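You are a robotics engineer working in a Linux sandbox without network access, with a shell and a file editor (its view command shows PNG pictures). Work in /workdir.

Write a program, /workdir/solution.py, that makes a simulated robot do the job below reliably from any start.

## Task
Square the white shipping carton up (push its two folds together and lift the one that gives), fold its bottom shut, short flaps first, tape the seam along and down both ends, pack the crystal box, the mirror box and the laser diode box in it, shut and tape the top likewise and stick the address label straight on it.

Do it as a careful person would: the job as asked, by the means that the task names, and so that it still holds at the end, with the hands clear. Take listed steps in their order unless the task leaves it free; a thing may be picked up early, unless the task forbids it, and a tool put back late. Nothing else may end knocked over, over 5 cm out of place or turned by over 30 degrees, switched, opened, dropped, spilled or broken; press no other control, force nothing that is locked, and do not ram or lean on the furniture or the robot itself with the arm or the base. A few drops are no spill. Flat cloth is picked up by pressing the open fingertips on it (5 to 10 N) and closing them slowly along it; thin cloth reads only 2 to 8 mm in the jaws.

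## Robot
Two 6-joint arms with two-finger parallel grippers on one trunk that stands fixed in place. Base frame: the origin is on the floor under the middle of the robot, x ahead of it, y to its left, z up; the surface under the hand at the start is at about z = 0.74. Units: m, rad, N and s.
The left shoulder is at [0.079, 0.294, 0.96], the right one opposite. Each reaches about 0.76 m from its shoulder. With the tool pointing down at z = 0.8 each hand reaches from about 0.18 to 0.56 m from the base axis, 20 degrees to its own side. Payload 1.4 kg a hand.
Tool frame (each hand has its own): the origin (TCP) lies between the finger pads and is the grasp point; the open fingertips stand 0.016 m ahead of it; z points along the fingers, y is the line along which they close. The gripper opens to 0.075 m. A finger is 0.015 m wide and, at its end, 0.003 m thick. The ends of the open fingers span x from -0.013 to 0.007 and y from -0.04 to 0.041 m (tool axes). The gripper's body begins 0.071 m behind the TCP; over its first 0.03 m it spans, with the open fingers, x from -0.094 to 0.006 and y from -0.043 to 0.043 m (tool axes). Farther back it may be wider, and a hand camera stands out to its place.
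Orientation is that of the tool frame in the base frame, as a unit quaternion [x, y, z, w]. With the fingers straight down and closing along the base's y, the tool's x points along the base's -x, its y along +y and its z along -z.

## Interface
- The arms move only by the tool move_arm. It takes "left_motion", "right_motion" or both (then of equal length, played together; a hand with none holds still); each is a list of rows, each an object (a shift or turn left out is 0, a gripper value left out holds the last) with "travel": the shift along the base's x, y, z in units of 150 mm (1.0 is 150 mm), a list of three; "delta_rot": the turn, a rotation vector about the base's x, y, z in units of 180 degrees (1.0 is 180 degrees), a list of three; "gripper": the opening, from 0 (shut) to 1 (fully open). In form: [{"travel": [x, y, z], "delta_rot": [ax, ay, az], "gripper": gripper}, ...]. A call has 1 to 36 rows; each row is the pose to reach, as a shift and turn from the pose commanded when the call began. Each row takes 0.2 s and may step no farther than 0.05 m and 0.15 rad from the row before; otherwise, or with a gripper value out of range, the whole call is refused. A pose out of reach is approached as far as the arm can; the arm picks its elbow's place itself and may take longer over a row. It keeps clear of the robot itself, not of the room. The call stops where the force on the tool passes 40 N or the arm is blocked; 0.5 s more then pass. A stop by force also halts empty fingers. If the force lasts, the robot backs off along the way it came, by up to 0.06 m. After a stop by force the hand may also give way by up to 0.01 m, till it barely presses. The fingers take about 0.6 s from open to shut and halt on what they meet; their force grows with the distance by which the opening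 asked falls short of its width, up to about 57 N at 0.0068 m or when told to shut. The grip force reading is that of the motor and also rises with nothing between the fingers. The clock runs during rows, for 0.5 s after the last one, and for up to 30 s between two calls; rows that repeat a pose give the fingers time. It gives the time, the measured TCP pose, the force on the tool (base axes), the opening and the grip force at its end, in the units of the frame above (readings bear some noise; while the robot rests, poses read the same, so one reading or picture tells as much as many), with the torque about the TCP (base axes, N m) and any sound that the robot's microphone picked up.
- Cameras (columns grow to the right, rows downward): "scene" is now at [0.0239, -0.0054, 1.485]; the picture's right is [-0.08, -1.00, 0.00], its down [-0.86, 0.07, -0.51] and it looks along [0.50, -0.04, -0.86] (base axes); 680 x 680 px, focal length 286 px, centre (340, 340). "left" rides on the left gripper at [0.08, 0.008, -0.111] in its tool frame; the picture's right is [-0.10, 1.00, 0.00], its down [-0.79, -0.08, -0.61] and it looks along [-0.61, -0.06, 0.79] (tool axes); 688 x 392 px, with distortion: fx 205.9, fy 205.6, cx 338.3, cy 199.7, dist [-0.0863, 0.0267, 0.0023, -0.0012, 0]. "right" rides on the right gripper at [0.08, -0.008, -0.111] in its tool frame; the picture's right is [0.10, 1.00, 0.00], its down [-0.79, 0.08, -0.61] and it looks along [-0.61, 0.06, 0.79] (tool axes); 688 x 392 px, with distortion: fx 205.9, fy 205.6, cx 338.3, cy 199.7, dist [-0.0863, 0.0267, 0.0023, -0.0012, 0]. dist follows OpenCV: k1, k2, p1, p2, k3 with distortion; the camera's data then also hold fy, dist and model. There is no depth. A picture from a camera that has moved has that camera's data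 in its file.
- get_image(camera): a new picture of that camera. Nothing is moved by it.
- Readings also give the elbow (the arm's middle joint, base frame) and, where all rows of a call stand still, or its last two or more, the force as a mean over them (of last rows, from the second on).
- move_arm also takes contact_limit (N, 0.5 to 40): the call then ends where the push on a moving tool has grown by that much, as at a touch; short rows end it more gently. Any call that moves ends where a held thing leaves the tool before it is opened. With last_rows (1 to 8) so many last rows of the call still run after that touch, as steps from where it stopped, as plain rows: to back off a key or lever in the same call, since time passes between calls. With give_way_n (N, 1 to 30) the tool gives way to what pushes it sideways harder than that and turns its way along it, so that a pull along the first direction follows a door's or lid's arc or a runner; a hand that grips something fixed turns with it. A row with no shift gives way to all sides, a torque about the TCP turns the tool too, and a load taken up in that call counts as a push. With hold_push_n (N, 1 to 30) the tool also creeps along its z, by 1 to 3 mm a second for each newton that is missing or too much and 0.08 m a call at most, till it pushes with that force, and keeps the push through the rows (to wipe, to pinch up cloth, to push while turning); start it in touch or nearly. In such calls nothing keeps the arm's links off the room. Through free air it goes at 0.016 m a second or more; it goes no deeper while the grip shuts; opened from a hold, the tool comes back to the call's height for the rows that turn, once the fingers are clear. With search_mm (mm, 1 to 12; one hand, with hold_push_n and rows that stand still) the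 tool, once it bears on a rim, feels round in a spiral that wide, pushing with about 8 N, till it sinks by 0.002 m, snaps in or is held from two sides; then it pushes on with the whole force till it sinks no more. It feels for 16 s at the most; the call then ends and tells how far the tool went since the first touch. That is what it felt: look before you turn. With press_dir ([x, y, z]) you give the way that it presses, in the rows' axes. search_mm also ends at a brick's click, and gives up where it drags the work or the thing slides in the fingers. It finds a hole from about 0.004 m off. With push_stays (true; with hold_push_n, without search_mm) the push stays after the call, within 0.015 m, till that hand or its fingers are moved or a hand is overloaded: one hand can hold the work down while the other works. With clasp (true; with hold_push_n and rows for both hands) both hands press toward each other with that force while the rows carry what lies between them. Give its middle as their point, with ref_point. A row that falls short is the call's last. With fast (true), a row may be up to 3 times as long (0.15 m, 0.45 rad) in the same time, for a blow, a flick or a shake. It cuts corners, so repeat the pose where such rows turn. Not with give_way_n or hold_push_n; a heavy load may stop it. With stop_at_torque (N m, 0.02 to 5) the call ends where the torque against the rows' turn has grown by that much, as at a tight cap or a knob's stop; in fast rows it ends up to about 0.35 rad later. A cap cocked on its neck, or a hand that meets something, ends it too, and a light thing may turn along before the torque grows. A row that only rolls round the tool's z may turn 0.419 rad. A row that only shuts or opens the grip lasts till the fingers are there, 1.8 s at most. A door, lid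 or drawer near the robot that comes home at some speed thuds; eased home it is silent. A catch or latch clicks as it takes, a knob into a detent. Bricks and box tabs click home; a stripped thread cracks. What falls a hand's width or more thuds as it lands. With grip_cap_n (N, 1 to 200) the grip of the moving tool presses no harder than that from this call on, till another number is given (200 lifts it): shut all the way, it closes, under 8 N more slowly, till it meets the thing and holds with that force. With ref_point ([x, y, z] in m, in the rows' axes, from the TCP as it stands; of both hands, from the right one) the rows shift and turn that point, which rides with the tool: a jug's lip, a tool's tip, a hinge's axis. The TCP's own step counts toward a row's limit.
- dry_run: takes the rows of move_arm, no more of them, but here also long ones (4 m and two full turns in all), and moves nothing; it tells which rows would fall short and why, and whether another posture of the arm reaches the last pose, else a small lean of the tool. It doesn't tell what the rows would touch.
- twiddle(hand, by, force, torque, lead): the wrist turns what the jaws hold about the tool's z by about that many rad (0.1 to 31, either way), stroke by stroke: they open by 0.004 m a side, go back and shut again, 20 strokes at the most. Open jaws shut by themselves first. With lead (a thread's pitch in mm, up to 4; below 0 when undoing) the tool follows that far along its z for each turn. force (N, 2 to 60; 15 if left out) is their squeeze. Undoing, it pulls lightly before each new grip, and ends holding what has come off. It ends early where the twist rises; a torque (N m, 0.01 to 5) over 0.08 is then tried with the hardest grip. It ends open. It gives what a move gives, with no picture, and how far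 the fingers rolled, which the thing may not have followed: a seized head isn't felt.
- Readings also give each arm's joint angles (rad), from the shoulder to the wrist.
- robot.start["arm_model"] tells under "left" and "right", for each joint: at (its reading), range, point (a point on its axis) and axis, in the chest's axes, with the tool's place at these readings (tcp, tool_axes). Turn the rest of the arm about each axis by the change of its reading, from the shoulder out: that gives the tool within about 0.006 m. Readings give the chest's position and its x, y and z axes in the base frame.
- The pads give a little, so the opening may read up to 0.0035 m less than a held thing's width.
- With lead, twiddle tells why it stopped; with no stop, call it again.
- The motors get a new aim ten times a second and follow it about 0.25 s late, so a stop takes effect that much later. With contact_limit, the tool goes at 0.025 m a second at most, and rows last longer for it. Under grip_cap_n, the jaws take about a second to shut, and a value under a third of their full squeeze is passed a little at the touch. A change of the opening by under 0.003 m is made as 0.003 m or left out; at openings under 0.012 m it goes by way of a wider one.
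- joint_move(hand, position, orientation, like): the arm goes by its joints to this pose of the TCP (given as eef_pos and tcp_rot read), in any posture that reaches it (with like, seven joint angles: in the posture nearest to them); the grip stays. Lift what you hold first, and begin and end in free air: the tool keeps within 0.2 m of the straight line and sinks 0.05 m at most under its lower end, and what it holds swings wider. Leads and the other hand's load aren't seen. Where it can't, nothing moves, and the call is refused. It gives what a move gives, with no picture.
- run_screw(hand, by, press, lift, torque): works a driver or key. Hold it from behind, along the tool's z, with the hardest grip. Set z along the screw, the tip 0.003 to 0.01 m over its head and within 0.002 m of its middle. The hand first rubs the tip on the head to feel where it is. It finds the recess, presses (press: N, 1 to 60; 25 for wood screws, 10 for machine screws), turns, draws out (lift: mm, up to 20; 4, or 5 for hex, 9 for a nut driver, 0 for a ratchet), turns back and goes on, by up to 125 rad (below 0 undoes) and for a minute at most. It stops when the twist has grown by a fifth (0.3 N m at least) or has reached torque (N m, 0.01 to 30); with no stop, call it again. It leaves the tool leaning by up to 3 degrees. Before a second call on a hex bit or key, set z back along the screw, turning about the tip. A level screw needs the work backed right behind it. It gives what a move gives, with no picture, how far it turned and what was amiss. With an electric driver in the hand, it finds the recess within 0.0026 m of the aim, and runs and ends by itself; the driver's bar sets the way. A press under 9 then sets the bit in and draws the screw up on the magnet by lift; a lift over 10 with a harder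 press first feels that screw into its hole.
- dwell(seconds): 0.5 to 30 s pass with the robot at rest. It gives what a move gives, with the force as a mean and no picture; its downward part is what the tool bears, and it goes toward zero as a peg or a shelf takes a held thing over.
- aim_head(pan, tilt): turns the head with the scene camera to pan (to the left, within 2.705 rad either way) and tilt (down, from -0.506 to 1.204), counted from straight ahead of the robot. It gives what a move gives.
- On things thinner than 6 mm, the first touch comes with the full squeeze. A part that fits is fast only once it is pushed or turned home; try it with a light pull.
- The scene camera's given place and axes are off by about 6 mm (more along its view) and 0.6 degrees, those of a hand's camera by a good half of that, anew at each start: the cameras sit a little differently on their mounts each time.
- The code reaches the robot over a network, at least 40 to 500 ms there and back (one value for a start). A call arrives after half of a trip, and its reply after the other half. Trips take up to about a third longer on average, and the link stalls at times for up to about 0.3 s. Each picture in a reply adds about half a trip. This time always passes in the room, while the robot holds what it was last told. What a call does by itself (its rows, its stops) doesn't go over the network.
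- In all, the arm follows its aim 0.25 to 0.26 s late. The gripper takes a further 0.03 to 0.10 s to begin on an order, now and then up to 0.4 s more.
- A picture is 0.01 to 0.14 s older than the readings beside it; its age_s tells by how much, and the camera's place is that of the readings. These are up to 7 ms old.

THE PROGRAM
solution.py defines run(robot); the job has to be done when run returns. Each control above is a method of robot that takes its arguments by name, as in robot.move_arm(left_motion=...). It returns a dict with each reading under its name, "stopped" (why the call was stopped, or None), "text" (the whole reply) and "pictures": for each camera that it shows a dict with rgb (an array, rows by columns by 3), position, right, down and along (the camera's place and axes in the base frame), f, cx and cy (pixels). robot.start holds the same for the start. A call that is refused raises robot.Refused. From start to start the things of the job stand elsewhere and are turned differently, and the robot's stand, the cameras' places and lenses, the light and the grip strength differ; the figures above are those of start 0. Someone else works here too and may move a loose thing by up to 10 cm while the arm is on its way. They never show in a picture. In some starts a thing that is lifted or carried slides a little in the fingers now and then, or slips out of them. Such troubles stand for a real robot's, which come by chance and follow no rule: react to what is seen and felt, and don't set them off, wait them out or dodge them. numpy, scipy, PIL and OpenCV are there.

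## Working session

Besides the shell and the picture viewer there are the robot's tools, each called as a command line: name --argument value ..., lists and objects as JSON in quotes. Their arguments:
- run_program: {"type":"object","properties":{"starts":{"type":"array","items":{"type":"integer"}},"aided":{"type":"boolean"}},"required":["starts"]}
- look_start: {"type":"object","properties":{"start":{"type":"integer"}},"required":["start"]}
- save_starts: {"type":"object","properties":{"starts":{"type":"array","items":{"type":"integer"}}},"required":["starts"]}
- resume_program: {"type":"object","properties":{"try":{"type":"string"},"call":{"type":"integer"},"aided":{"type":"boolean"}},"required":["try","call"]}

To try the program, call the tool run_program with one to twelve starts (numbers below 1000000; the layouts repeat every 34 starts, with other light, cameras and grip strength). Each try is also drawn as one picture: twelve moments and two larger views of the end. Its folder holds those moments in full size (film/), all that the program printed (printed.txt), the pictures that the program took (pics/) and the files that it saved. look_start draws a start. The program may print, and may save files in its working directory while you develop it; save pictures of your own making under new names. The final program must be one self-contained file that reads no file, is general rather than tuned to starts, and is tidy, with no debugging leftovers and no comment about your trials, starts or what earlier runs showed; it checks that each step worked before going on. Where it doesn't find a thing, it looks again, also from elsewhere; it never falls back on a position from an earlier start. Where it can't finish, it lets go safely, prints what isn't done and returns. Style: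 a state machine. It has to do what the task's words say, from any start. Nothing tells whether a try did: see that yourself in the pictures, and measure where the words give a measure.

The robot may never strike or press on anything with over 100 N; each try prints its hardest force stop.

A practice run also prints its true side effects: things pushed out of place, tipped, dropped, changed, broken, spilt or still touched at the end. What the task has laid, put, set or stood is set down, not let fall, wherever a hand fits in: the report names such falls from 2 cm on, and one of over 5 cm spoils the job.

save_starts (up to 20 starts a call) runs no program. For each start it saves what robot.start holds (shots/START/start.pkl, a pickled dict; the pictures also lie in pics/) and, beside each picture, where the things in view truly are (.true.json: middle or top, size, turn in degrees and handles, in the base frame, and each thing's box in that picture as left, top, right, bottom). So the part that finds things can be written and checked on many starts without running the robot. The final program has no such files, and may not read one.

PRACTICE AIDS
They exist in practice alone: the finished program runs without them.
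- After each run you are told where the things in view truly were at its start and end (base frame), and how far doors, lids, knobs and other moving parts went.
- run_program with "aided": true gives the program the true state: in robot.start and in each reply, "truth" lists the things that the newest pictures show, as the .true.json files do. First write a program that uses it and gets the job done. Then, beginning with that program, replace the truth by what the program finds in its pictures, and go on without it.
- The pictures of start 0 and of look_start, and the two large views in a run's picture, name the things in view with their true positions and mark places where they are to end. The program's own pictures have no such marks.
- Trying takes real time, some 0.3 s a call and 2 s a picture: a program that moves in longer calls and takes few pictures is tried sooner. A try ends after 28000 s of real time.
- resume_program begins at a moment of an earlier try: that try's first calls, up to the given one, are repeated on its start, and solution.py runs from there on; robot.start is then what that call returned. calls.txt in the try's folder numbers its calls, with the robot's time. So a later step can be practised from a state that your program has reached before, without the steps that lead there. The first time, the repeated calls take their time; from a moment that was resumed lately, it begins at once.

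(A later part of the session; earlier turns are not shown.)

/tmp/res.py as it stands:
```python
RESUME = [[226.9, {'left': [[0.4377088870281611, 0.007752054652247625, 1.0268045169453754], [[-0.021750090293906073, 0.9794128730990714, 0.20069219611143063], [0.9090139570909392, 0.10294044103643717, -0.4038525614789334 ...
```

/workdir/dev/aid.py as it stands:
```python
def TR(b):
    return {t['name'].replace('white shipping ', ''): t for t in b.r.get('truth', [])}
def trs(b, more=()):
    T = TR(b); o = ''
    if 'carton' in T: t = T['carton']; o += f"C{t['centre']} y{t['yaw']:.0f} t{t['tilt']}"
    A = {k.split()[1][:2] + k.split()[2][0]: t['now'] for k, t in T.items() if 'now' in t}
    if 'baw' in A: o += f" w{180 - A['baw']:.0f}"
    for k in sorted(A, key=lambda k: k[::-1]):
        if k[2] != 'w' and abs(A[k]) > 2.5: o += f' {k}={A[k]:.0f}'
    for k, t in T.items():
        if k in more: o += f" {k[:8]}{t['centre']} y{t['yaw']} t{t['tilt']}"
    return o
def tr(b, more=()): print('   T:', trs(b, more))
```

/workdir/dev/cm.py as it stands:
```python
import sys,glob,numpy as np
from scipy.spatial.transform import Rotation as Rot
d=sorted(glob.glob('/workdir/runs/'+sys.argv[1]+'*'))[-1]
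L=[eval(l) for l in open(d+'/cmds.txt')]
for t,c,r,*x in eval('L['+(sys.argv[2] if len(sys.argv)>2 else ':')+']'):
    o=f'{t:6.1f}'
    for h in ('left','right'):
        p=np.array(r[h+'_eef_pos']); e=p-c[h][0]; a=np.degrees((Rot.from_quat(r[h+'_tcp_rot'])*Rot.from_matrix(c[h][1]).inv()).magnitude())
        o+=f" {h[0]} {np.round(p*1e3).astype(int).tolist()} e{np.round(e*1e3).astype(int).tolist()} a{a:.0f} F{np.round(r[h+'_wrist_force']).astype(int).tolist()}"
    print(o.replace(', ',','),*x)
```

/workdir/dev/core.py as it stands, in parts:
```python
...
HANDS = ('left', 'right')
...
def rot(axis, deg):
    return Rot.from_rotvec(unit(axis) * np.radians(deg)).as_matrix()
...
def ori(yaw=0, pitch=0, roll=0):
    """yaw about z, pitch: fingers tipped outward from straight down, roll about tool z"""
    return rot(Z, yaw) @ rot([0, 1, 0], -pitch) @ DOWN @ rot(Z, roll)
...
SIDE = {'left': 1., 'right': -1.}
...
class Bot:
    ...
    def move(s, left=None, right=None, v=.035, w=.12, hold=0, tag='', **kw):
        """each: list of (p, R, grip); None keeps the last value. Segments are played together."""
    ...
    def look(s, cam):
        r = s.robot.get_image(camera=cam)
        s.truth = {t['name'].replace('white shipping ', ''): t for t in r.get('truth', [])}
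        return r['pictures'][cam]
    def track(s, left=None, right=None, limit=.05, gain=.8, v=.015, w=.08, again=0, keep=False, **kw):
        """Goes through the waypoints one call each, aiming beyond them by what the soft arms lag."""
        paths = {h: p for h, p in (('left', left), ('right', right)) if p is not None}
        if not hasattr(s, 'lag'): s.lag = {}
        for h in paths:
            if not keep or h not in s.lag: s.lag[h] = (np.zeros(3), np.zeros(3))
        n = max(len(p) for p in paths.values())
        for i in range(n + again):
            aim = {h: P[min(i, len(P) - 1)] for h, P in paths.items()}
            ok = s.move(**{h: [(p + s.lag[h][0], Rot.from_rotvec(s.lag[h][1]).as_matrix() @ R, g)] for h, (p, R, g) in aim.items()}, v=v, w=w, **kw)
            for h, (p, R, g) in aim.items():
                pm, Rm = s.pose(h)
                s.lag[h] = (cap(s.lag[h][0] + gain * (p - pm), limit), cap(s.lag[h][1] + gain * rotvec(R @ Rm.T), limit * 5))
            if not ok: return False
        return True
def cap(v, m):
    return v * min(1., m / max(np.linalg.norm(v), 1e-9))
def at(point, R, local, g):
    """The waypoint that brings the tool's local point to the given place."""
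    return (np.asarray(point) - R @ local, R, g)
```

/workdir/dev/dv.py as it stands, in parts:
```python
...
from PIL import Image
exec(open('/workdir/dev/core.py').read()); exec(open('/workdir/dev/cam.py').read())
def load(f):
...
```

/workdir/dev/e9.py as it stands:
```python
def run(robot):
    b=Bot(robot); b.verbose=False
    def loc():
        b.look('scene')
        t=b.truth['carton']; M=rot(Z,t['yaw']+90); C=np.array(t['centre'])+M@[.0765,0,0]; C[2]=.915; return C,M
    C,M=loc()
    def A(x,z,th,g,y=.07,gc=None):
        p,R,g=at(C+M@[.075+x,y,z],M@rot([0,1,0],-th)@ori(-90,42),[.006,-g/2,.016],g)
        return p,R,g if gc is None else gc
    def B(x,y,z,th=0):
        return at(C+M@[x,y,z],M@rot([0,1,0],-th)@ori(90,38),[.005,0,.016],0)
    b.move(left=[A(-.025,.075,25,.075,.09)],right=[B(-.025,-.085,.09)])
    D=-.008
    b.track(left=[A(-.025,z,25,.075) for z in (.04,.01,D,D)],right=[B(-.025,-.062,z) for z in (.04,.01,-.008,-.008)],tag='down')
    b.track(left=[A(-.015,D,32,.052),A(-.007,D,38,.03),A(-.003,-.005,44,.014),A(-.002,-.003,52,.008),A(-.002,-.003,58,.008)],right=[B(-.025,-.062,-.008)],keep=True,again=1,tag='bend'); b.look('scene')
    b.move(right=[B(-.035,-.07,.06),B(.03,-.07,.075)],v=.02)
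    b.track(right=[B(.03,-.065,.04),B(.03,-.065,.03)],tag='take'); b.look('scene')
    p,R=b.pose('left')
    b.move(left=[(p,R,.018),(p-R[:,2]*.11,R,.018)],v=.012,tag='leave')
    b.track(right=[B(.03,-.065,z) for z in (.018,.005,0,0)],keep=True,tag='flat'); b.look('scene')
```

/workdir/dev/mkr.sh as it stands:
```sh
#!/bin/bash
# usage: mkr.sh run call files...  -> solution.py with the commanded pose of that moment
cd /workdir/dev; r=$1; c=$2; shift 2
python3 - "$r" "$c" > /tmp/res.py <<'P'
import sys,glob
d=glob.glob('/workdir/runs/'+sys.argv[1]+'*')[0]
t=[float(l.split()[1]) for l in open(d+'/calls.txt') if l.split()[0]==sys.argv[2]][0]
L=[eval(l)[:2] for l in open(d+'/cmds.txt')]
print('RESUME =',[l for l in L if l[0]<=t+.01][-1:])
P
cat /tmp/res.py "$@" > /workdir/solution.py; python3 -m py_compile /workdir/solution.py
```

```bash
cd /workdir; python3 dev/cm.py 024 3:; python3 dev/sheet.py last scene 3 3 "(280,220,500,420)" 1.6
```

```text
 233.1 l [463,5,950] e[5,-19,17] a7 F[1,-2,3] r [373,-137,929] e[5,8,10] a2 F[-4,1,2] down C[0.314, -0.081, 0.866] y-84 t90 w88 leb=89 rib=93
 234.1 l [463,7,945] e[9,-24,22] a9 F[0,-2,4] r [372,-138,924] e[6,11,10] a3 F[0,2,4] down C[0.314, -0.081, 0.866] y-84 t90 w88 leb=94 rib=98
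 235.2 l [458,9,937] e[13,-26,23] a9 F[2,-2,5] r [369,-141,922] e[5,10,9] a3 F[1,0,4] bend C[0.314, -0.081, 0.866] y-84 t90 w88 bab=4 leb=99 rib=101
 236.6 l [454,12,935] e[16,-25,29] a10 F[0,-1,7] r [369,-141,922] e[4,10,9] a2 F[-1,0,3] bend C[0.314, -0.08, 0.866] y-84 t90 w88 bab=21 leb=90 rib=102
 238.2 l [449,7,936] e[0,0,0] a0 F[0,0,0] r [370,-137,925] e[0,0,0] a0 F[0,0,1] bend C[0.316, -0.079, 0.866] y-85 t89 w88 bab=37 leb=87 rib=99
 241.1 l [449,7,936] e[0,0,0] a0 F[0,-1,1] r [424,-146,1002] e[-1,-3,-3] a1 F[-5,-1,-3]  C[0.316, -0.079, 0.866] y-85 t89 w88 bab=37 leb=87 rib=88
 242.4 l [448,10,933] e[-1,3,-2] a1 F[1,0,0] r [422,-144,968] e[-4,-6,-2] a2 F[2,1,3] take C[0.316, -0.08, 0.866] y-83 t90 w88 bab=38 leb=87 rib=88
 243.4 l [448,11,932] e[0,4,-4] a2 F[0,1,2] r [422,-140,961] e[-6,-6,-1] a2 F[2,-1,2] take C[0.319, -0.081, 0.866] y-82 t90 w88 bab=39 leb=88 rib=88
 247.4 l [380,80,982] e[-3,2,-7] a2 F[1,-1,0] r [426,-138,962] e[-3,-5,-1] a2 F[0,-1,1] leave C[0.293, -0.024, 0.859] y-72 t68 w88 bab=16 leb=84 rib=86
 248.6 l [380,80,982] e[-3,2,-7] a2 F[1,0,0] r [430,-137,948] e[-1,-5,-3] a1 F[6,0,0] flat C[0.293, -0.024, 0.859] y-72 t68 w88 bab=16 leb=84 rib=86
 249.7 l [380,81,982] e[-3,2,-7] a2 F[0,-2,0] r [428,-140,936] e[1,-6,-2] a1 F[-4,0,-2] flat C[0.292, -0.023, 0.859] y-73 t68 w88 bab=16 leb=84 rib=86
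 250.7 l [380,81,982] e[-3,3,-7] a2 F[0,-1,0] r [427,-137,936] e[2,-4,3] a1 F[0,0,1] flat C[0.292, -0.023, 0.858] y-73 t68 w88 bab=16 leb=84 rib=86
 251.8 l [380,82,981] e[-3,3,-8] a2 F[0,0,-1] r [427,-137,934] e[3,-4,6] a1 F[1,0,2] flat C[0.292, -0.023, 0.859] y-72 t68 w88 bab=16 leb=84 rib=86
/workdir/runs/024_start20 3 (1056, 320)
```

View /workdir/pics/a.png

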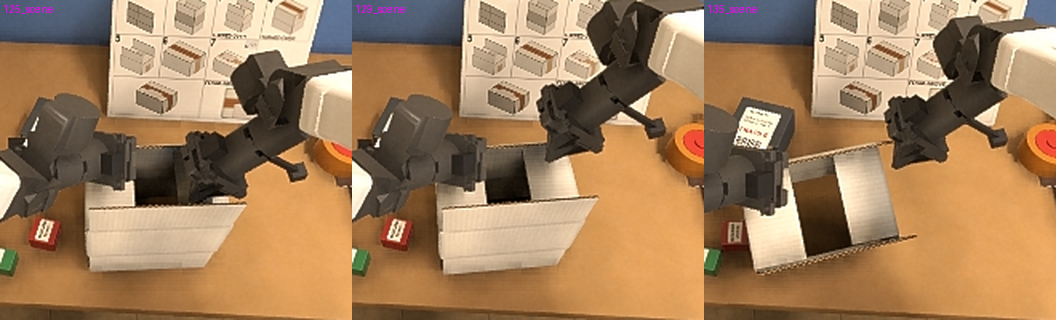

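```bash
cd /workdir; python3 - <<'E'
s=open('dev/core.py').read()
s=s.replace("            if not ok: return False\n        return True\ndef cap","            if not ok and 'held thing' not in str(s.r['stopped']): return False\n        return True\ndef cap")
s=s.replace("            for h, (p, R, g) in aim.items():\n                pm","            for h, (p, R, g) in aim.items() if ok else ():\n                pm")
open('dev/core.py','w').write(s)
s=open('dev/e9.py').read()
a=s.index("    b.move(right=[B(-.035")
s=s[:a]+'''    b.move(right=[B(-.035,-.07,.06),B(.035,-.07,.07)],v=.02)
    b.track(right=[B(.035,-.06,.04),B(.035,-.06,.028),B(.035,-.06,.024)],tag='take'); b.look('scene')
    b.move(left=[A(-.012,0,55,.025),A(-.04,0,35,.06),A(-.075,.002,20,.075)],v=.012,tag='open')
    b.move(left=[A(-.075,.08,20,.075,.1)],v=.012,tag='leave')
    b.track(right=[B(.035,-.06,z) for z in (.015,.005,0,0)],keep=True,tag='flat'); b.look('scene')
'''
open('dev/e9.py','w').write(s)
E
dev/mkr.sh 021 83 core.py aid.py e9.py
```

```text
(no output)
```

resume_program --try "021_start20" --call 83 --aided true

```text
start 20: the program ran to its end; ended at 259 s after 25 calls; force stops 0; side effects: pk carton back bottom is still touched; pk carton left bottom is still touched; picture: runs/025_start20/film.png
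truly, at the start (base frame, m): white shipping carton middle [0.41, -0.111, 0.742], turned -88.0 degrees; crystal box middle [0.315, 0.209, 0.757], turned 171.0 degrees; white shipping carton inside top [0.365, -0.113, 0.818], turned -88.0 degrees; mirror box middle [0.371, 0.118, 0.757], turned -10.0 degrees; laser diode box middle [0.462, 0.199, 0.755], turned 42.0 degrees; address label middle [0.578, 0.125, 0.815], turned -105.0 degrees; white shipping carton front bottom flap middle [0.321, -0.114, 0.742], turned to 0.0 degrees (shut 90.0, open 0.0); white shipping carton left bottom flap middle [0.324, -0.079, 0.748], turned to 0.0 degrees (shut 90.0, open 0.0); white shipping carton back bottom flap middle [0.326, -0.264, 0.751], turned to 0.0 degrees (shut 90.0, open 0.0); white shipping carton left wall middle [0.409, -0.076, 0.748], turned to 2.0 degrees (shut 90.0, open 0.0); white shipping carton back wall middle [0.415, -0.261, 0.751], turned to 178.0 degrees (shut 90.0, open 0.0); white shipping carton left top flap middle [0.493, -0.073, 0.748], turned to 0.0 degrees (shut 90.0, open 0.0); white shipping carton front top flap middle [0.498, -0.108, 0.742], turned to 0.0 degrees (shut 90.0, open 0.0); white shipping carton back top flap middle [0.503, -0.258, 0.751], turned to 0.0 degrees (shut 90.0, open 0.0); label feeder middle [0.604, 0.119, 0.777], turned -105.0 degrees
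truly, at the end (base frame, m): white shipping carton middle [0.24, -0.035, 0.91], turned -85.0 degrees; crystal box middle [0.315, 0.209, 0.757], turned 171.0 degrees; white shipping carton inside top [0.313, -0.035, 0.961], turned -85.0 degrees; mirror box middle [0.371, 0.118, 0.757], turned -10.0 degrees; laser diode box middle [0.462, 0.199, 0.755], turned 42.0 degrees; address label middle [0.578, 0.125, 0.815], turned -105.0 degrees; white shipping carton back bottom flap middle [0.374, -0.039, 1.008], turned to 18.5 degrees (shut 90.0, open 0.0); white shipping carton right wall middle [0.326, -0.142, 0.904], turned to 88.3 degrees (shut 90.0, open 0.0); white shipping carton left bottom flap middle [0.305, 0.036, 0.975], turned to 83.6 degrees (shut 90.0, open 0.0); white shipping carton back wall middle [0.393, -0.028, 0.923], turned to 91.7 degrees (shut 90.0, open 0.0); white shipping carton right bottom flap middle [0.32, -0.11, 0.957], turned to 85.9 degrees (shut 90.0, open 0.0); white shipping carton left wall middle [0.307, 0.079, 0.929], turned to 88.3 degrees (shut 90.0, open 0.0); white shipping carton right top flap middle [0.332, -0.132, 0.82], turned to 1.3 degrees (shut 90.0, open 0.0); white shipping carton back top flap middle [0.401, -0.017, 0.835], turned to -1.5 degrees (shut 90.0, open 0.0); white shipping carton front bottom flap middle [0.232, -0.046, 0.998], turned to -1.4 degrees (shut 90.0, open 0.0); white shipping carton front top flap middle [0.248, -0.025, 0.822], turned to 1.4 degrees (shut 90.0, open 0.0)
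truly, parts that move: white shipping carton front bottom flap turns from 90 (shut) to 0 (open) degrees: 0 at the start, -1.5 to 0 on the way, -1.4 at the end; white shipping carton left bottom flap turns from 90 (shut) to 0 (open) degrees: 0 at the start, 0 to 98.4 on the way, 83.6 at the end; white shipping carton back bottom flap turns from 90 (shut) to 0 (open) degrees: 0 at the start, -1.8 to 56.4 on the way, 18.5 at the end; white shipping carton left wall turns from 90 (shut) to 0 (open) degrees: 2 at the start, 2 to 88.8 on the way, 88.3 at the end; white shipping carton back wall turns from 90 (shut) to 0 (open) degrees: 178 at the start, 91.2 to 178 on the way, 91.7 at the end; white shipping carton left top flap turns from 90 (shut) to 0 (open) degrees: 0 at the start, 0 to 0 on the way, 0 at the end; white shipping carton front top flap turns from 90 (shut) to 0 (open) degrees: 0 at the start, 0 to 2.1 on the way, 1.4 at the end; white shipping carton back top flap turns from 90 (shut) to 0 (open) degrees: 0 at the start, -1.5 to 2.4 on the way, -1.5 at the end
!! 238.6 bend stopped in row 2 (left hand): the held thing left the tool; the commanded pose is now the measured one
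!! 239.7 bend stopped in row 2 (left hand): the held thing left the tool; the commanded pose is now the measured one
```

```bash
cd /workdir; python3 dev/cm.py 025 6:; python3 dev/sheet.py last scene 3 3 "(280,220,500,420)" 1.6
```

```text
 236.6 l [456,12,938] e[17,-24,30] a10 F[4,-4,6] r [368,-142,920] e[2,9,5] a2 F[2,2,2] bend C[0.315, -0.081, 0.866] y-84 t90 w89 bab=19 leb=87 rib=104
 238.6 l [449,8,934] e[0,0,0] a0 F[0,0,1] r [370,-138,925] e[0,0,0] a0 F[-1,0,2] bend C[0.315, -0.08, 0.866] y-84 t89 w88 bab=37 leb=88 rib=99
 239.7 l [445,10,931] e[0,0,0] a0 F[0,-1,0] r [370,-140,925] e[0,0,0] a0 F[0,1,2] bend C[0.315, -0.078, 0.866] y-83 t90 w88 bab=44 leb=88 rib=99
 241.2 l [439,18,926] e[13,-17,30] a7 F[4,-3,3] r [371,-143,925] e[3,7,8] a2 F[1,1,4] bend C[0.313, -0.076, 0.866] y-82 t90 w88 bab=54 leb=90 rib=99
 242.2 l [437,17,925] e[10,-13,31] a6 F[-1,1,5] r [371,-143,925] e[3,6,10] a3 F[-3,1,3] bend C[0.313, -0.075, 0.866] y-81 t90 w88 bab=56 leb=90 rib=99
 245.1 l [438,17,925] e[10,-13,31] a6 F[0,0,3] r [430,-143,1001] e[-1,0,0] a0 F[-6,-1,-2]  C[0.313, -0.075, 0.866] y-81 t90 w88 bab=56 leb=90 rib=89
 246.6 l [438,17,925] e[10,-13,31] a6 F[0,1,4] r [430,-133,972] e[1,0,1] a0 F[1,0,0] take C[0.313, -0.075, 0.866] y-81 t90 w88 bab=56 leb=90 rib=89
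 247.6 l [438,17,925] e[10,-13,31] a6 F[0,0,4] r [438,-130,963] e[9,3,5] a2 F[5,-1,3] take C[0.313, -0.075, 0.866] y-81 t90 w88 bab=56 leb=90 rib=89
 248.5 l [438,17,925] e[10,-13,31] a6 F[-2,1,3] r [437,-131,962] e[15,4,12] a5 F[-2,0,2] take C[0.313, -0.075, 0.866] y-81 t90 w88 bab=56 leb=90 rib=89
 251.9 l [412,6,949] e[2,-1,4] a1 F[-2,2,-1] r [429,-132,961] e[7,3,10] a3 F[-1,0,1] open C[0.248, -0.083, 0.866] y-83 t90 w88 bab=23 leb=86 rib=86
 254.1 l [405,41,1013] e[-1,3,-9] a2 F[0,-1,-2] r [429,-132,960] e[6,3,10] a3 F[0,-1,1] leave C[0.24, -0.035, 0.91] y-85 t85 w88 bab=18 leb=84 rib=86
 255.3 l [405,41,1013] e[-1,3,-10] a2 F[0,-1,0] r [416,-136,938] e[0,0,3] a1 F[2,0,1] flat C[0.24, -0.035, 0.91] y-85 t85 w88 bab=18 leb=84 rib=86
 256.2 l [405,41,1013] e[-1,3,-10] a2 F[-1,0,-1] r [427,-133,935] e[0,1,3] a0 F[-1,-1,1] flat C[0.24, -0.035, 0.91] y-85 t85 w88 bab=18 leb=84 rib=86
 257.3 l [405,41,1013] e[-1,3,-9] a2 F[0,0,-1] r [429,-134,928] e[0,0,1] a0 F[2,0,0] flat C[0.24, -0.035, 0.91] y-85 t85 w88 bab=18 leb=84 rib=86
 258.2 l [405,41,1013] e[-1,3,-9] a2 F[0,0,-2] r [429,-133,928] e[-1,0,-1] a1 F[1,0,0] flat C[0.24, -0.035, 0.91] y-85 t85 w88 bab=18 leb=84 rib=86
/workdir/runs/025_start20 3 (1056, 320)
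```

View /workdir/pics/a.png

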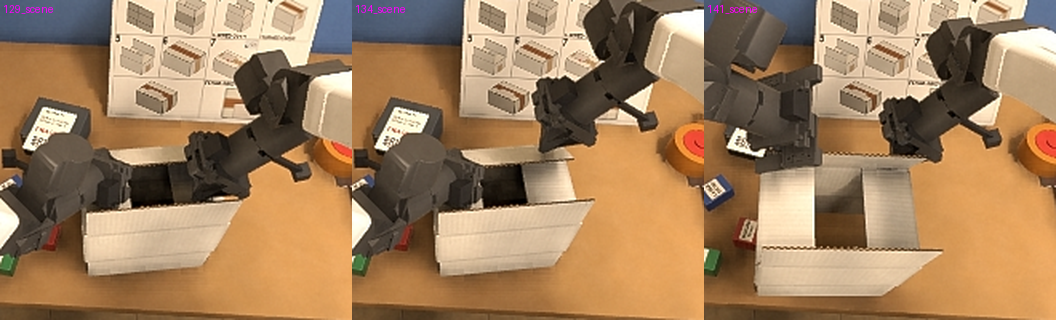

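```bash
cd /workdir; cat > dev/e9.py <<'E'
def run(robot):
    b=Bot(robot); b.verbose=False
    def loc():
        b.look('scene')
        t=b.truth['carton']; M=rot(Z,t['yaw']+90); C=np.array(t['centre'])+M@[.0765,0,0]; C[2]=.915; return C,M
    C,M=loc()
    def S(h,x,z,th,g,y=.08,f=-1):
        s=SIDE[h]
        return at(C+M@[.075+x,s*y,z],M@rot([0,1,0],-th)@ori(-90*s,35),[.006,f*s*g/2,.016],g)
    both=lambda L:{h:[S(h,*a) for a in L] for h in HANDS}
    X=-.04; D=-.014
    b.move(**both([(X,.075,20,.075,.095)]))
    b.track(**both([(X,z,20,.075) for z in (.035,.005,D,D)]),tag='down',gain=.9)
    b.track(**both([(X,D,24,.064),(X,D,28,.056),(X,D,34,.05),(X,D,42,.045),(X,D,48,.04)]),keep=True,tag='bend'); b.look('scene')
    b.track(**both([(-.028,.024,48,.046,.08,1),(-.036,.02,35,.06,.08,1),(-.04,.012,22,.07,.08,1),(-.04,.003,10,.07,.08,1),(-.04,0,5,.07,.08,1)]),keep=True,tag='flat'); b.look('scene')
E
dev/mkr.sh 021 83 core.py aid.py e9.py
```

```text
(no output)
```

resume_program --try "021_start20" --call 83 --aided true

```text
start 20: the program ran to its end; ended at 249 s after 18 calls; force stops 0; side effects: pk carton back is still touched; pk carton left bottom is still touched; pk carton right bottom is still touched; pk carton back bottom is still touched; picture: runs/026_start20/film.png
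truly, at the start (base frame, m): white shipping carton middle [0.41, -0.111, 0.742], turned -88.0 degrees; crystal box middle [0.315, 0.209, 0.757], turned 171.0 degrees; white shipping carton inside top [0.365, -0.113, 0.818], turned -88.0 degrees; mirror box middle [0.371, 0.118, 0.757], turned -10.0 degrees; laser diode box middle [0.462, 0.199, 0.755], turned 42.0 degrees; address label middle [0.578, 0.125, 0.815], turned -105.0 degrees; white shipping carton front bottom flap middle [0.321, -0.114, 0.742], turned to 0.0 degrees (shut 90.0, open 0.0); white shipping carton left bottom flap middle [0.324, -0.079, 0.748], turned to 0.0 degrees (shut 90.0, open 0.0); white shipping carton back bottom flap middle [0.326, -0.264, 0.751], turned to 0.0 degrees (shut 90.0, open 0.0); white shipping carton left wall middle [0.409, -0.076, 0.748], turned to 2.0 degrees (shut 90.0, open 0.0); white shipping carton back wall middle [0.415, -0.261, 0.751], turned to 178.0 degrees (shut 90.0, open 0.0); white shipping carton left top flap middle [0.493, -0.073, 0.748], turned to 0.0 degrees (shut 90.0, open 0.0); white shipping carton front top flap middle [0.498, -0.108, 0.742], turned to 0.0 degrees (shut 90.0, open 0.0); white shipping carton back top flap middle [0.503, -0.258, 0.751], turned to 0.0 degrees (shut 90.0, open 0.0); label feeder middle [0.604, 0.119, 0.777], turned -105.0 degrees
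truly, at the end (base frame, m): white shipping carton middle [0.264, -0.08, 0.866], turned -84.0 degrees; crystal box middle [0.315, 0.209, 0.757], turned 171.0 degrees; white shipping carton inside top [0.34, -0.071, 0.91], turned -84.0 degrees; mirror box middle [0.371, 0.118, 0.757], turned -10.0 degrees; laser diode box middle [0.462, 0.199, 0.755], turned 42.0 degrees; address label middle [0.578, 0.125, 0.815], turned -105.0 degrees; white shipping carton right bottom flap middle [0.351, -0.15, 0.9], turned to 109.3 degrees (shut 90.0, open 0.0); white shipping carton left bottom flap middle [0.331, 0.001, 0.899], turned to 111.1 degrees (shut 90.0, open 0.0); white shipping carton right wall middle [0.353, -0.186, 0.866], turned to 87.3 degrees (shut 90.0, open 0.0); white shipping carton left wall middle [0.328, 0.037, 0.866], turned to 87.3 degrees (shut 90.0, open 0.0); white shipping carton back bottom flap middle [0.407, -0.071, 0.953], turned to 16.9 degrees (shut 90.0, open 0.0); white shipping carton back wall middle [0.417, -0.07, 0.865], turned to 92.7 degrees (shut 90.0, open 0.0); white shipping carton front bottom flap middle [0.264, -0.08, 0.955], turned to -1.4 degrees (shut 90.0, open 0.0); white shipping carton right top flap middle [0.352, -0.185, 0.781], turned to 1.3 degrees (shut 90.0, open 0.0); white shipping carton left top flap middle [0.328, 0.036, 0.781], turned to 1.3 degrees (shut 90.0, open 0.0); white shipping carton back top flap middle [0.409, -0.07, 0.777], turned to 11.0 degrees (shut 90.0, open 0.0)
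truly, parts that move: white shipping carton front bottom flap turns from 90 (shut) to 0 (open) degrees: 0 at the start, -1.5 to 0 on the way, -1.4 at the end; white shipping carton left bottom flap turns from 90 (shut) to 0 (open) degrees: 0 at the start, 0 to 122.3 on the way, 111.1 at the end; white shipping carton back bottom flap turns from 90 (shut) to 0 (open) degrees: 0 at the start, -1.8 to 34.3 on the way, 16.9 at the end; white shipping carton left wall turns from 90 (shut) to 0 (open) degrees: 2 at the start, 2 to 88.2 on the way, 87.3 at the end; white shipping carton back wall turns from 90 (shut) to 0 (open) degrees: 178 at the start, 91.8 to 178 on the way, 92.7 at the end; white shipping carton left top flap turns from 90 (shut) to 0 (open) degrees: 0 at the start, 0 to 1.3 on the way, 1.3 at the end; white shipping carton front top flap turns from 90 (shut) to 0 (open) degrees: 0 at the start, -0.3 to 8.3 on the way, -0.3 at the end; white shipping carton back top flap turns from 90 (shut) to 0 (open) degrees: 0 at the start, -6.3 to 11 on the way, 11 at the end
```

```bash
cd /workdir; python3 dev/cm.py 026 3:; python3 dev/sheet.py last scene 2 2 "(280,220,500,420)" 2
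```

```text
 233.2 l [449,9,941] e[5,-23,18] a7 F[1,-1,6] r [466,-144,941] e[9,9,20] a4 F[-1,1,7] down C[0.316, -0.079, 0.866] y-84 t90 w87 leb=97 rib=98 bat=4
 234.2 l [450,14,933] e[11,-28,21] a9 F[2,-3,5] r [465,-145,931] e[13,12,20] a5 F[-3,1,3] down C[0.315, -0.079, 0.866] y-84 t90 w87 leb=110 rib=111 bat=3
 235.7 l [442,16,928] e[15,-30,20] a10 F[1,-3,4] r [458,-146,929] e[16,14,20] a5 F[2,1,4] bend C[0.31, -0.079, 0.866] y-84 t90 w88 bab=5 leb=116 rib=113 frt=5
 237.2 l [432,16,929] e[15,-32,20] a10 F[1,-3,5] r [450,-148,930] e[16,15,21] a6 F[1,2,4] bend C[0.301, -0.079, 0.866] y-84 t90 w88 bab=12 leb=115 rib=114 frt=7
 238.4 l [425,17,930] e[14,-32,20] a10 F[2,-4,5] r [441,-149,929] e[14,16,21] a5 F[3,2,3] bend C[0.295, -0.08, 0.866] y-83 t90 w88 bab=19 leb=114 rib=115 frt=8
 239.6 l [418,17,930] e[12,-32,22] a10 F[2,-4,4] r [435,-150,930] e[13,17,23] a6 F[2,2,5] bend C[0.291, -0.079, 0.866] y-84 t90 w88 bab=28 leb=112 rib=115 frt=8
 241.3 l [416,18,931] e[13,-31,25] a10 F[1,-2,4] r [434,-150,932] e[15,18,27] a6 F[2,3,4] bend C[0.288, -0.078, 0.866] y-84 t90 w88 bab=34 leb=108 rib=112 frt=5
 243.0 l [398,15,933] e[13,-31,25] a11 F[2,-3,2] r [417,-153,934] e[15,17,27] a7 F[2,2,1] flat C[0.268, -0.081, 0.866] y-84 t90 w87 bab=29 leb=108 rib=114 frt=5
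 244.4 l [390,16,932] e[18,-28,26] a11 F[-1,1,2] r [406,-156,931] e[20,15,27] a7 F[-1,2,3] flat C[0.247, -0.079, 0.866] y-85 t90 w87 bab=15 leb=117 rib=120 bat=-5 frt=3
 246.0 l [381,15,928] e[23,-26,24] a12 F[0,0,6] r [398,-157,928] e[24,14,26] a8 F[-4,0,6] flat C[0.24, -0.082, 0.866] y-84 t90 w87 bab=10 leb=122 rib=120 bat=-6 frt=3
 247.4 l [370,15,923] e[15,-24,20] a10 F[-2,2,7] r [388,-158,924] e[16,11,21] a6 F[-3,0,7] flat C[0.259, -0.08, 0.866] y-84 t90 w87 bab=20 leb=119 rib=116 bat=8
 248.5 l [375,15,925] e[13,-22,18] a9 F[-4,2,6] r [392,-158,925] e[14,9,18] a5 F[-3,-2,7] flat C[0.264, -0.08, 0.866] y-84 t90 w87 bab=17 leb=111 rib=109 bat=11
/workdir/runs/026_start20 2 (880, 400)
```

View /workdir/pics/a.png

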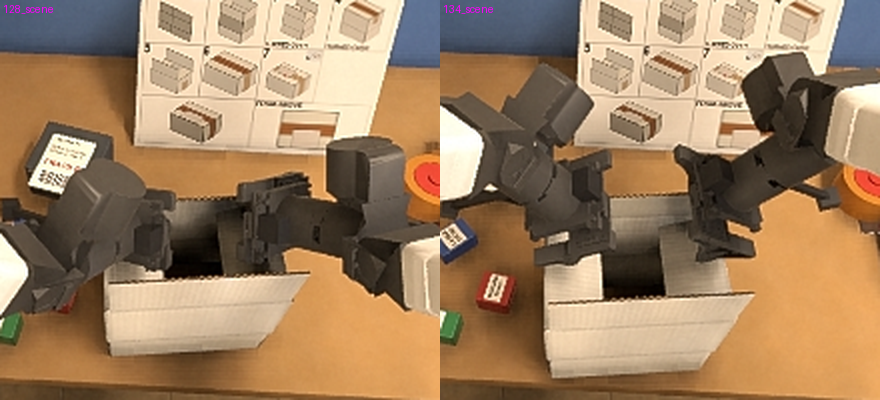

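```bash
cd /workdir; ls; ls dev runs; cat dev/core.py; cat dev/aid.py
```

```text
__pycache__
dev
pics
runs
shots
solution.py
start0
tab.py
dev:
aid.py
cam.py
cm.py
core.py
dv.py
e1.py
e10.py
e2.py
e3.py
e4.py
e5.py
e6.py
e7.py
e8.py
e9.py
flip.py
mk.sh
mkr.sh
s1.py
s2.py
sheet.py

runs:
002_start1
004_start1
005_start1
006_start1
007_start1
008_start20
009_start20
010_start20
011_start20
012_start20
013_start20
014_start20
015_start20
016_start20
017_start20
018_start20
019_start20
020_start20
021_start20
022_start20
023_start20
024_start20
025_start20
026_start20
import numpy as np, time
import cv2
from scipy.spatial.transform import Rotation as Rot

HANDS = ('left', 'right')
Z = np.array([0., 0., 1.])
def unit(v):
    v = np.asarray(v, float); return v / np.linalg.norm(v)
def rot(axis, deg):
    return Rot.from_rotvec(unit(axis) * np.radians(deg)).as_matrix()
def rotvec(R):
    return Rot.from_matrix(R).as_rotvec()
DOWN = np.diag([-1., 1., -1.])
def ori(yaw=0, pitch=0, roll=0):
    """yaw about z, pitch: fingers tipped outward from straight down, roll about tool z"""
    return rot(Z, yaw) @ rot([0, 1, 0], -pitch) @ DOWN @ rot(Z, roll)
def frame(z, x):
    z = unit(z); x = unit(np.asarray(x, float) - np.dot(x, z) * z)
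    return np.column_stack([x, np.cross(z, x), z])

SIDE = {'left': 1., 'right': -1.}
LIMITS = np.array([[-2.5, 2.5], [-1.53589, 2.05949], [.03491, 3.05433], [-1.53589, 1.53589], [-1.53589, 1.53589], [-2.05949, 2.05949]])
def joints(h, p, R):
    """Joint angles (azimuth, shoulder, elbow, wrist pitch, wrist yaw, roll) for a tool pose, or None."""
    w = p - R @ [.044, 0, .1662] - [.06, .3 * SIDE[h], .96]
    az = np.arctan2(w[1], w[0]); c, s = np.cos(az), np.sin(az)
    A = np.array([[c, s, 0], [-s, c, 0], [0, 0, 1]]) @ R
    yaw = np.arcsin(np.clip(A[1, 2], -1, 1)); dip = np.arctan2(-A[2, 2], A[0, 2])
    u = np.hypot(w[0], w[1]) - .02 - .074 * np.cos(dip); v = w[2] + .074 * np.sin(dip)
    d = np.hypot(u, v); a, b = .264, .25224
    if d > a + b - .001 or d < .03: return None
    sh = np.pi / 2 - np.arctan2(v, u) - np.arccos((a * a + d * d - b * b) / (2 * a * d))
    el = np.pi - np.arccos((a * a + b * b - d * d) / (2 * a * b)) + .24018
    x0 = np.array([-np.sin(dip), 0, -np.cos(dip)])
    return np.array([az, sh, el, dip - (sh + el - np.pi / 2), yaw, np.arctan2(-x0 @ A[:, 1], x0 @ A[:, 0])])
def margin(h, p, R):
    q = joints(h, np.asarray(p, float), R)
    return -1. if q is None else min((q - LIMITS[:, 0]).min(), (LIMITS[:, 1] - q).min())

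class Bot:
    def __init__(s, robot):
        s.robot = robot; s.r = robot.start
        s.cmd = {h: s.pose(h) for h in HANDS}
        s.verbose = True
        for line in globals().get('RESUME', []):
            if line[0] <= s.r['time_s'] + .01: s.cmd = {h: (np.array(c[0]), np.array(c[1])) for h, c in line[1].items()}
    def pose(s, h):
        return np.array(s.r[h + '_eef_pos']), Rot.from_quat(s.r[h + '_tcp_rot']).as_matrix()
    def q(s, h): return np.array(s.r[h + '_joint angles'])[[0, 1, 3, 4, 5, 6]]
    def gap(s, h): return s.r[h + '_finger_gap']
    def force(s, h): return np.array(s.r[h + '_wrist_force'])
    def move(s, left=None, right=None, v=.035, w=.12, hold=0, tag='', **kw):
        """each: list of (p, R, grip); None keeps the last value. Segments are played together."""
        paths = {h: p for h, p in (('left', left), ('right', right)) if p is not None}
        n = max(len(p) for p in paths.values())
        cur = {h: s.cmd[h] for h in paths}; rows = {h: [] for h in paths}
        for i in range(n):
            tg = {}; m = 1
            for h, P in paths.items():
                wp = tuple(P[i]) if i < len(P) else (None,)
                p, R, g = (wp + (None, None))[:3]
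                p = cur[h][0] if p is None else np.array(p, float); R = cur[h][1] if R is None else R
                rv = rotvec(R @ cur[h][1].T); tg[h] = (p, R, g, rv)
                m = max(m, int(np.ceil(max(np.linalg.norm(p - cur[h][0]) / v, np.linalg.norm(rv) / w) - 1e-6)))
            for h, (p, R, g, rv) in tg.items():
                for k in range(1, m + 1):
                    rows[h].append((cur[h][0] + (p - cur[h][0]) * k / m, Rot.from_rotvec(rv * k / m).as_matrix() @ cur[h][1], g))
                cur[h] = (p, R)
        for h in rows: rows[h] += [rows[h][-1]] * hold
        for h in rows:
            m = [margin(h, p, R) for p, R, g in rows[h]]
            if min(m) < 0: print('!! reach', tag, h, int(np.argmin(m)), len(m), np.round(rows[h][int(np.argmin(m))][0], 3), joints(h, *rows[h][int(np.argmin(m))][:2]))
        N = len(next(iter(rows.values())))
        for a in range(0, N, 36):
            args = {}
            for h in rows:
                p0, R0 = s.cmd[h]; out = []
                for p, R, g in rows[h][a:a + 36]:
                    d = {'travel': ((p - p0) / .15).tolist(), 'delta_rot': (rotvec(R @ R0.T) / np.pi).tolist()}
                    if g is not None: d['gripper'] = float(np.clip(g / .075, 0, 1))
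                    out.append(d)
                args[h + '_motion'] = out
            s.r = s.robot.move_arm(**args, **kw)
            short = [k + ': ' + str(v_) for k, v_ in s.r.items() if 'out of reach' in k]
            bad = s.r['stopped'] or short
            for h in rows:
                s.cmd[h] = s.pose(h) if bad or 'hold_push_n' in kw or 'give_way_n' in kw else rows[h][min(a + 36, N) - 1][:2]
            print([s.r['time_s'], {h: [c[0].tolist(), c[1].tolist()] for h, c in s.cmd.items()}, {k: v_ for k, v_ in s.r.items() if k.startswith(('left_', 'right_'))}, tag, trs(s)], file=open('cmds.txt', 'a'))
            if s.verbose:
                o = f"[{s.r['time_s']:.1f}] {tag}"
                for h in rows:
                    p, R = s.pose(h); pc, Rc = rows[h][min(a + 36, N) - 1][:2]
                    o += f" {h[0]}: p{np.round(p,3).tolist()} e{np.round((p-pc)*1e3).astype(int).tolist()} a{np.degrees(np.linalg.norm(rotvec(R@Rc.T))):.1f} F{s.r[h+'_wrist_force']} g{s.gap(h):.4f}/{s.r[h+'_grip_force']}"
                extra = [f'{k}: {v_}' for k, v_ in s.r.items() if not k.startswith(('left_', 'right_', 'chest', 'head', 'time_s', 'text', 'pictures', 'truth', 'stopped')) and 'joints allow' not in k]
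                print(o, s.r['stopped'] or '', *extra)
            if bad: print('!!', s.r['time_s'], tag, str(bad)[:200]); return False
        return True
    def go(s, h, p=None, R=None, g=None, **kw):
        return s.move(**{h: [(p, R, g)]}, **kw)
    def look(s, cam):
        r = s.robot.get_image(camera=cam)
        s.truth = {t['name'].replace('white shipping ', ''): t for t in r.get('truth', [])}
        return r['pictures'][cam]
    def track(s, left=None, right=None, limit=.05, gain=.8, v=.015, w=.08, again=0, keep=False, **kw):
        """Goes through the waypoints one call each, aiming beyond them by what the soft arms lag."""
        paths = {h: p for h, p in (('left', left), ('right', right)) if p is not None}
        if not hasattr(s, 'lag'): s.lag = {}
        for h in paths:
            if not keep or h not in s.lag: s.lag[h] = (np.zeros(3), np.zeros(3))
        n = max(len(p) for p in paths.values())
        for i in range(n + again):
            aim = {h: P[min(i, len(P) - 1)] for h, P in paths.items()}
            ok = s.move(**{h: [(p + s.lag[h][0], Rot.from_rotvec(s.lag[h][1]).as_matrix() @ R, g)] for h, (p, R, g) in aim.items()}, v=v, w=w, **kw)
            for h, (p, R, g) in aim.items() if ok else ():
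                pm, Rm = s.pose(h)
                s.lag[h] = (cap(s.lag[h][0] + gain * (p - pm), limit), cap(s.lag[h][1] + gain * rotvec(R @ Rm.T), limit * 5))
            if not ok and 'held thing' not in str(s.r['stopped']): return False
        return True
def cap(v, m):
    return v * min(1., m / max(np.linalg.norm(v), 1e-9))
def at(point, R, local, g):
    """The waypoint that brings the tool's local point to the given place."""
    return (np.asarray(point) - R @ local, R, g)
def TR(b):
    return {t['name'].replace('white shipping ', ''): t for t in b.r.get('truth', [])}
def trs(b, more=()):
    T = TR(b); o = ''
    if 'carton' in T: t = T['carton']; o += f"C{t['centre']} y{t['yaw']:.0f} t{t['tilt']}"
    A = {k.split()[1][:2] + k.split()[2][0]: t['now'] for k, t in T.items() if 'now' in t}
    if 'baw' in A: o += f" w{180 - A['baw']:.0f}"
    for k in sorted(A, key=lambda k: k[::-1]):
        if k[2] != 'w' and abs(A[k]) > 2.5: o += f' {k}={A[k]:.0f}'
    for k, t in T.items():
        if k in more: o += f" {k[:8]}{t['centre']} y{t['yaw']} t{t['tilt']}"
    return o
def tr(b, more=()): print('   T:', trs(b, more))
```

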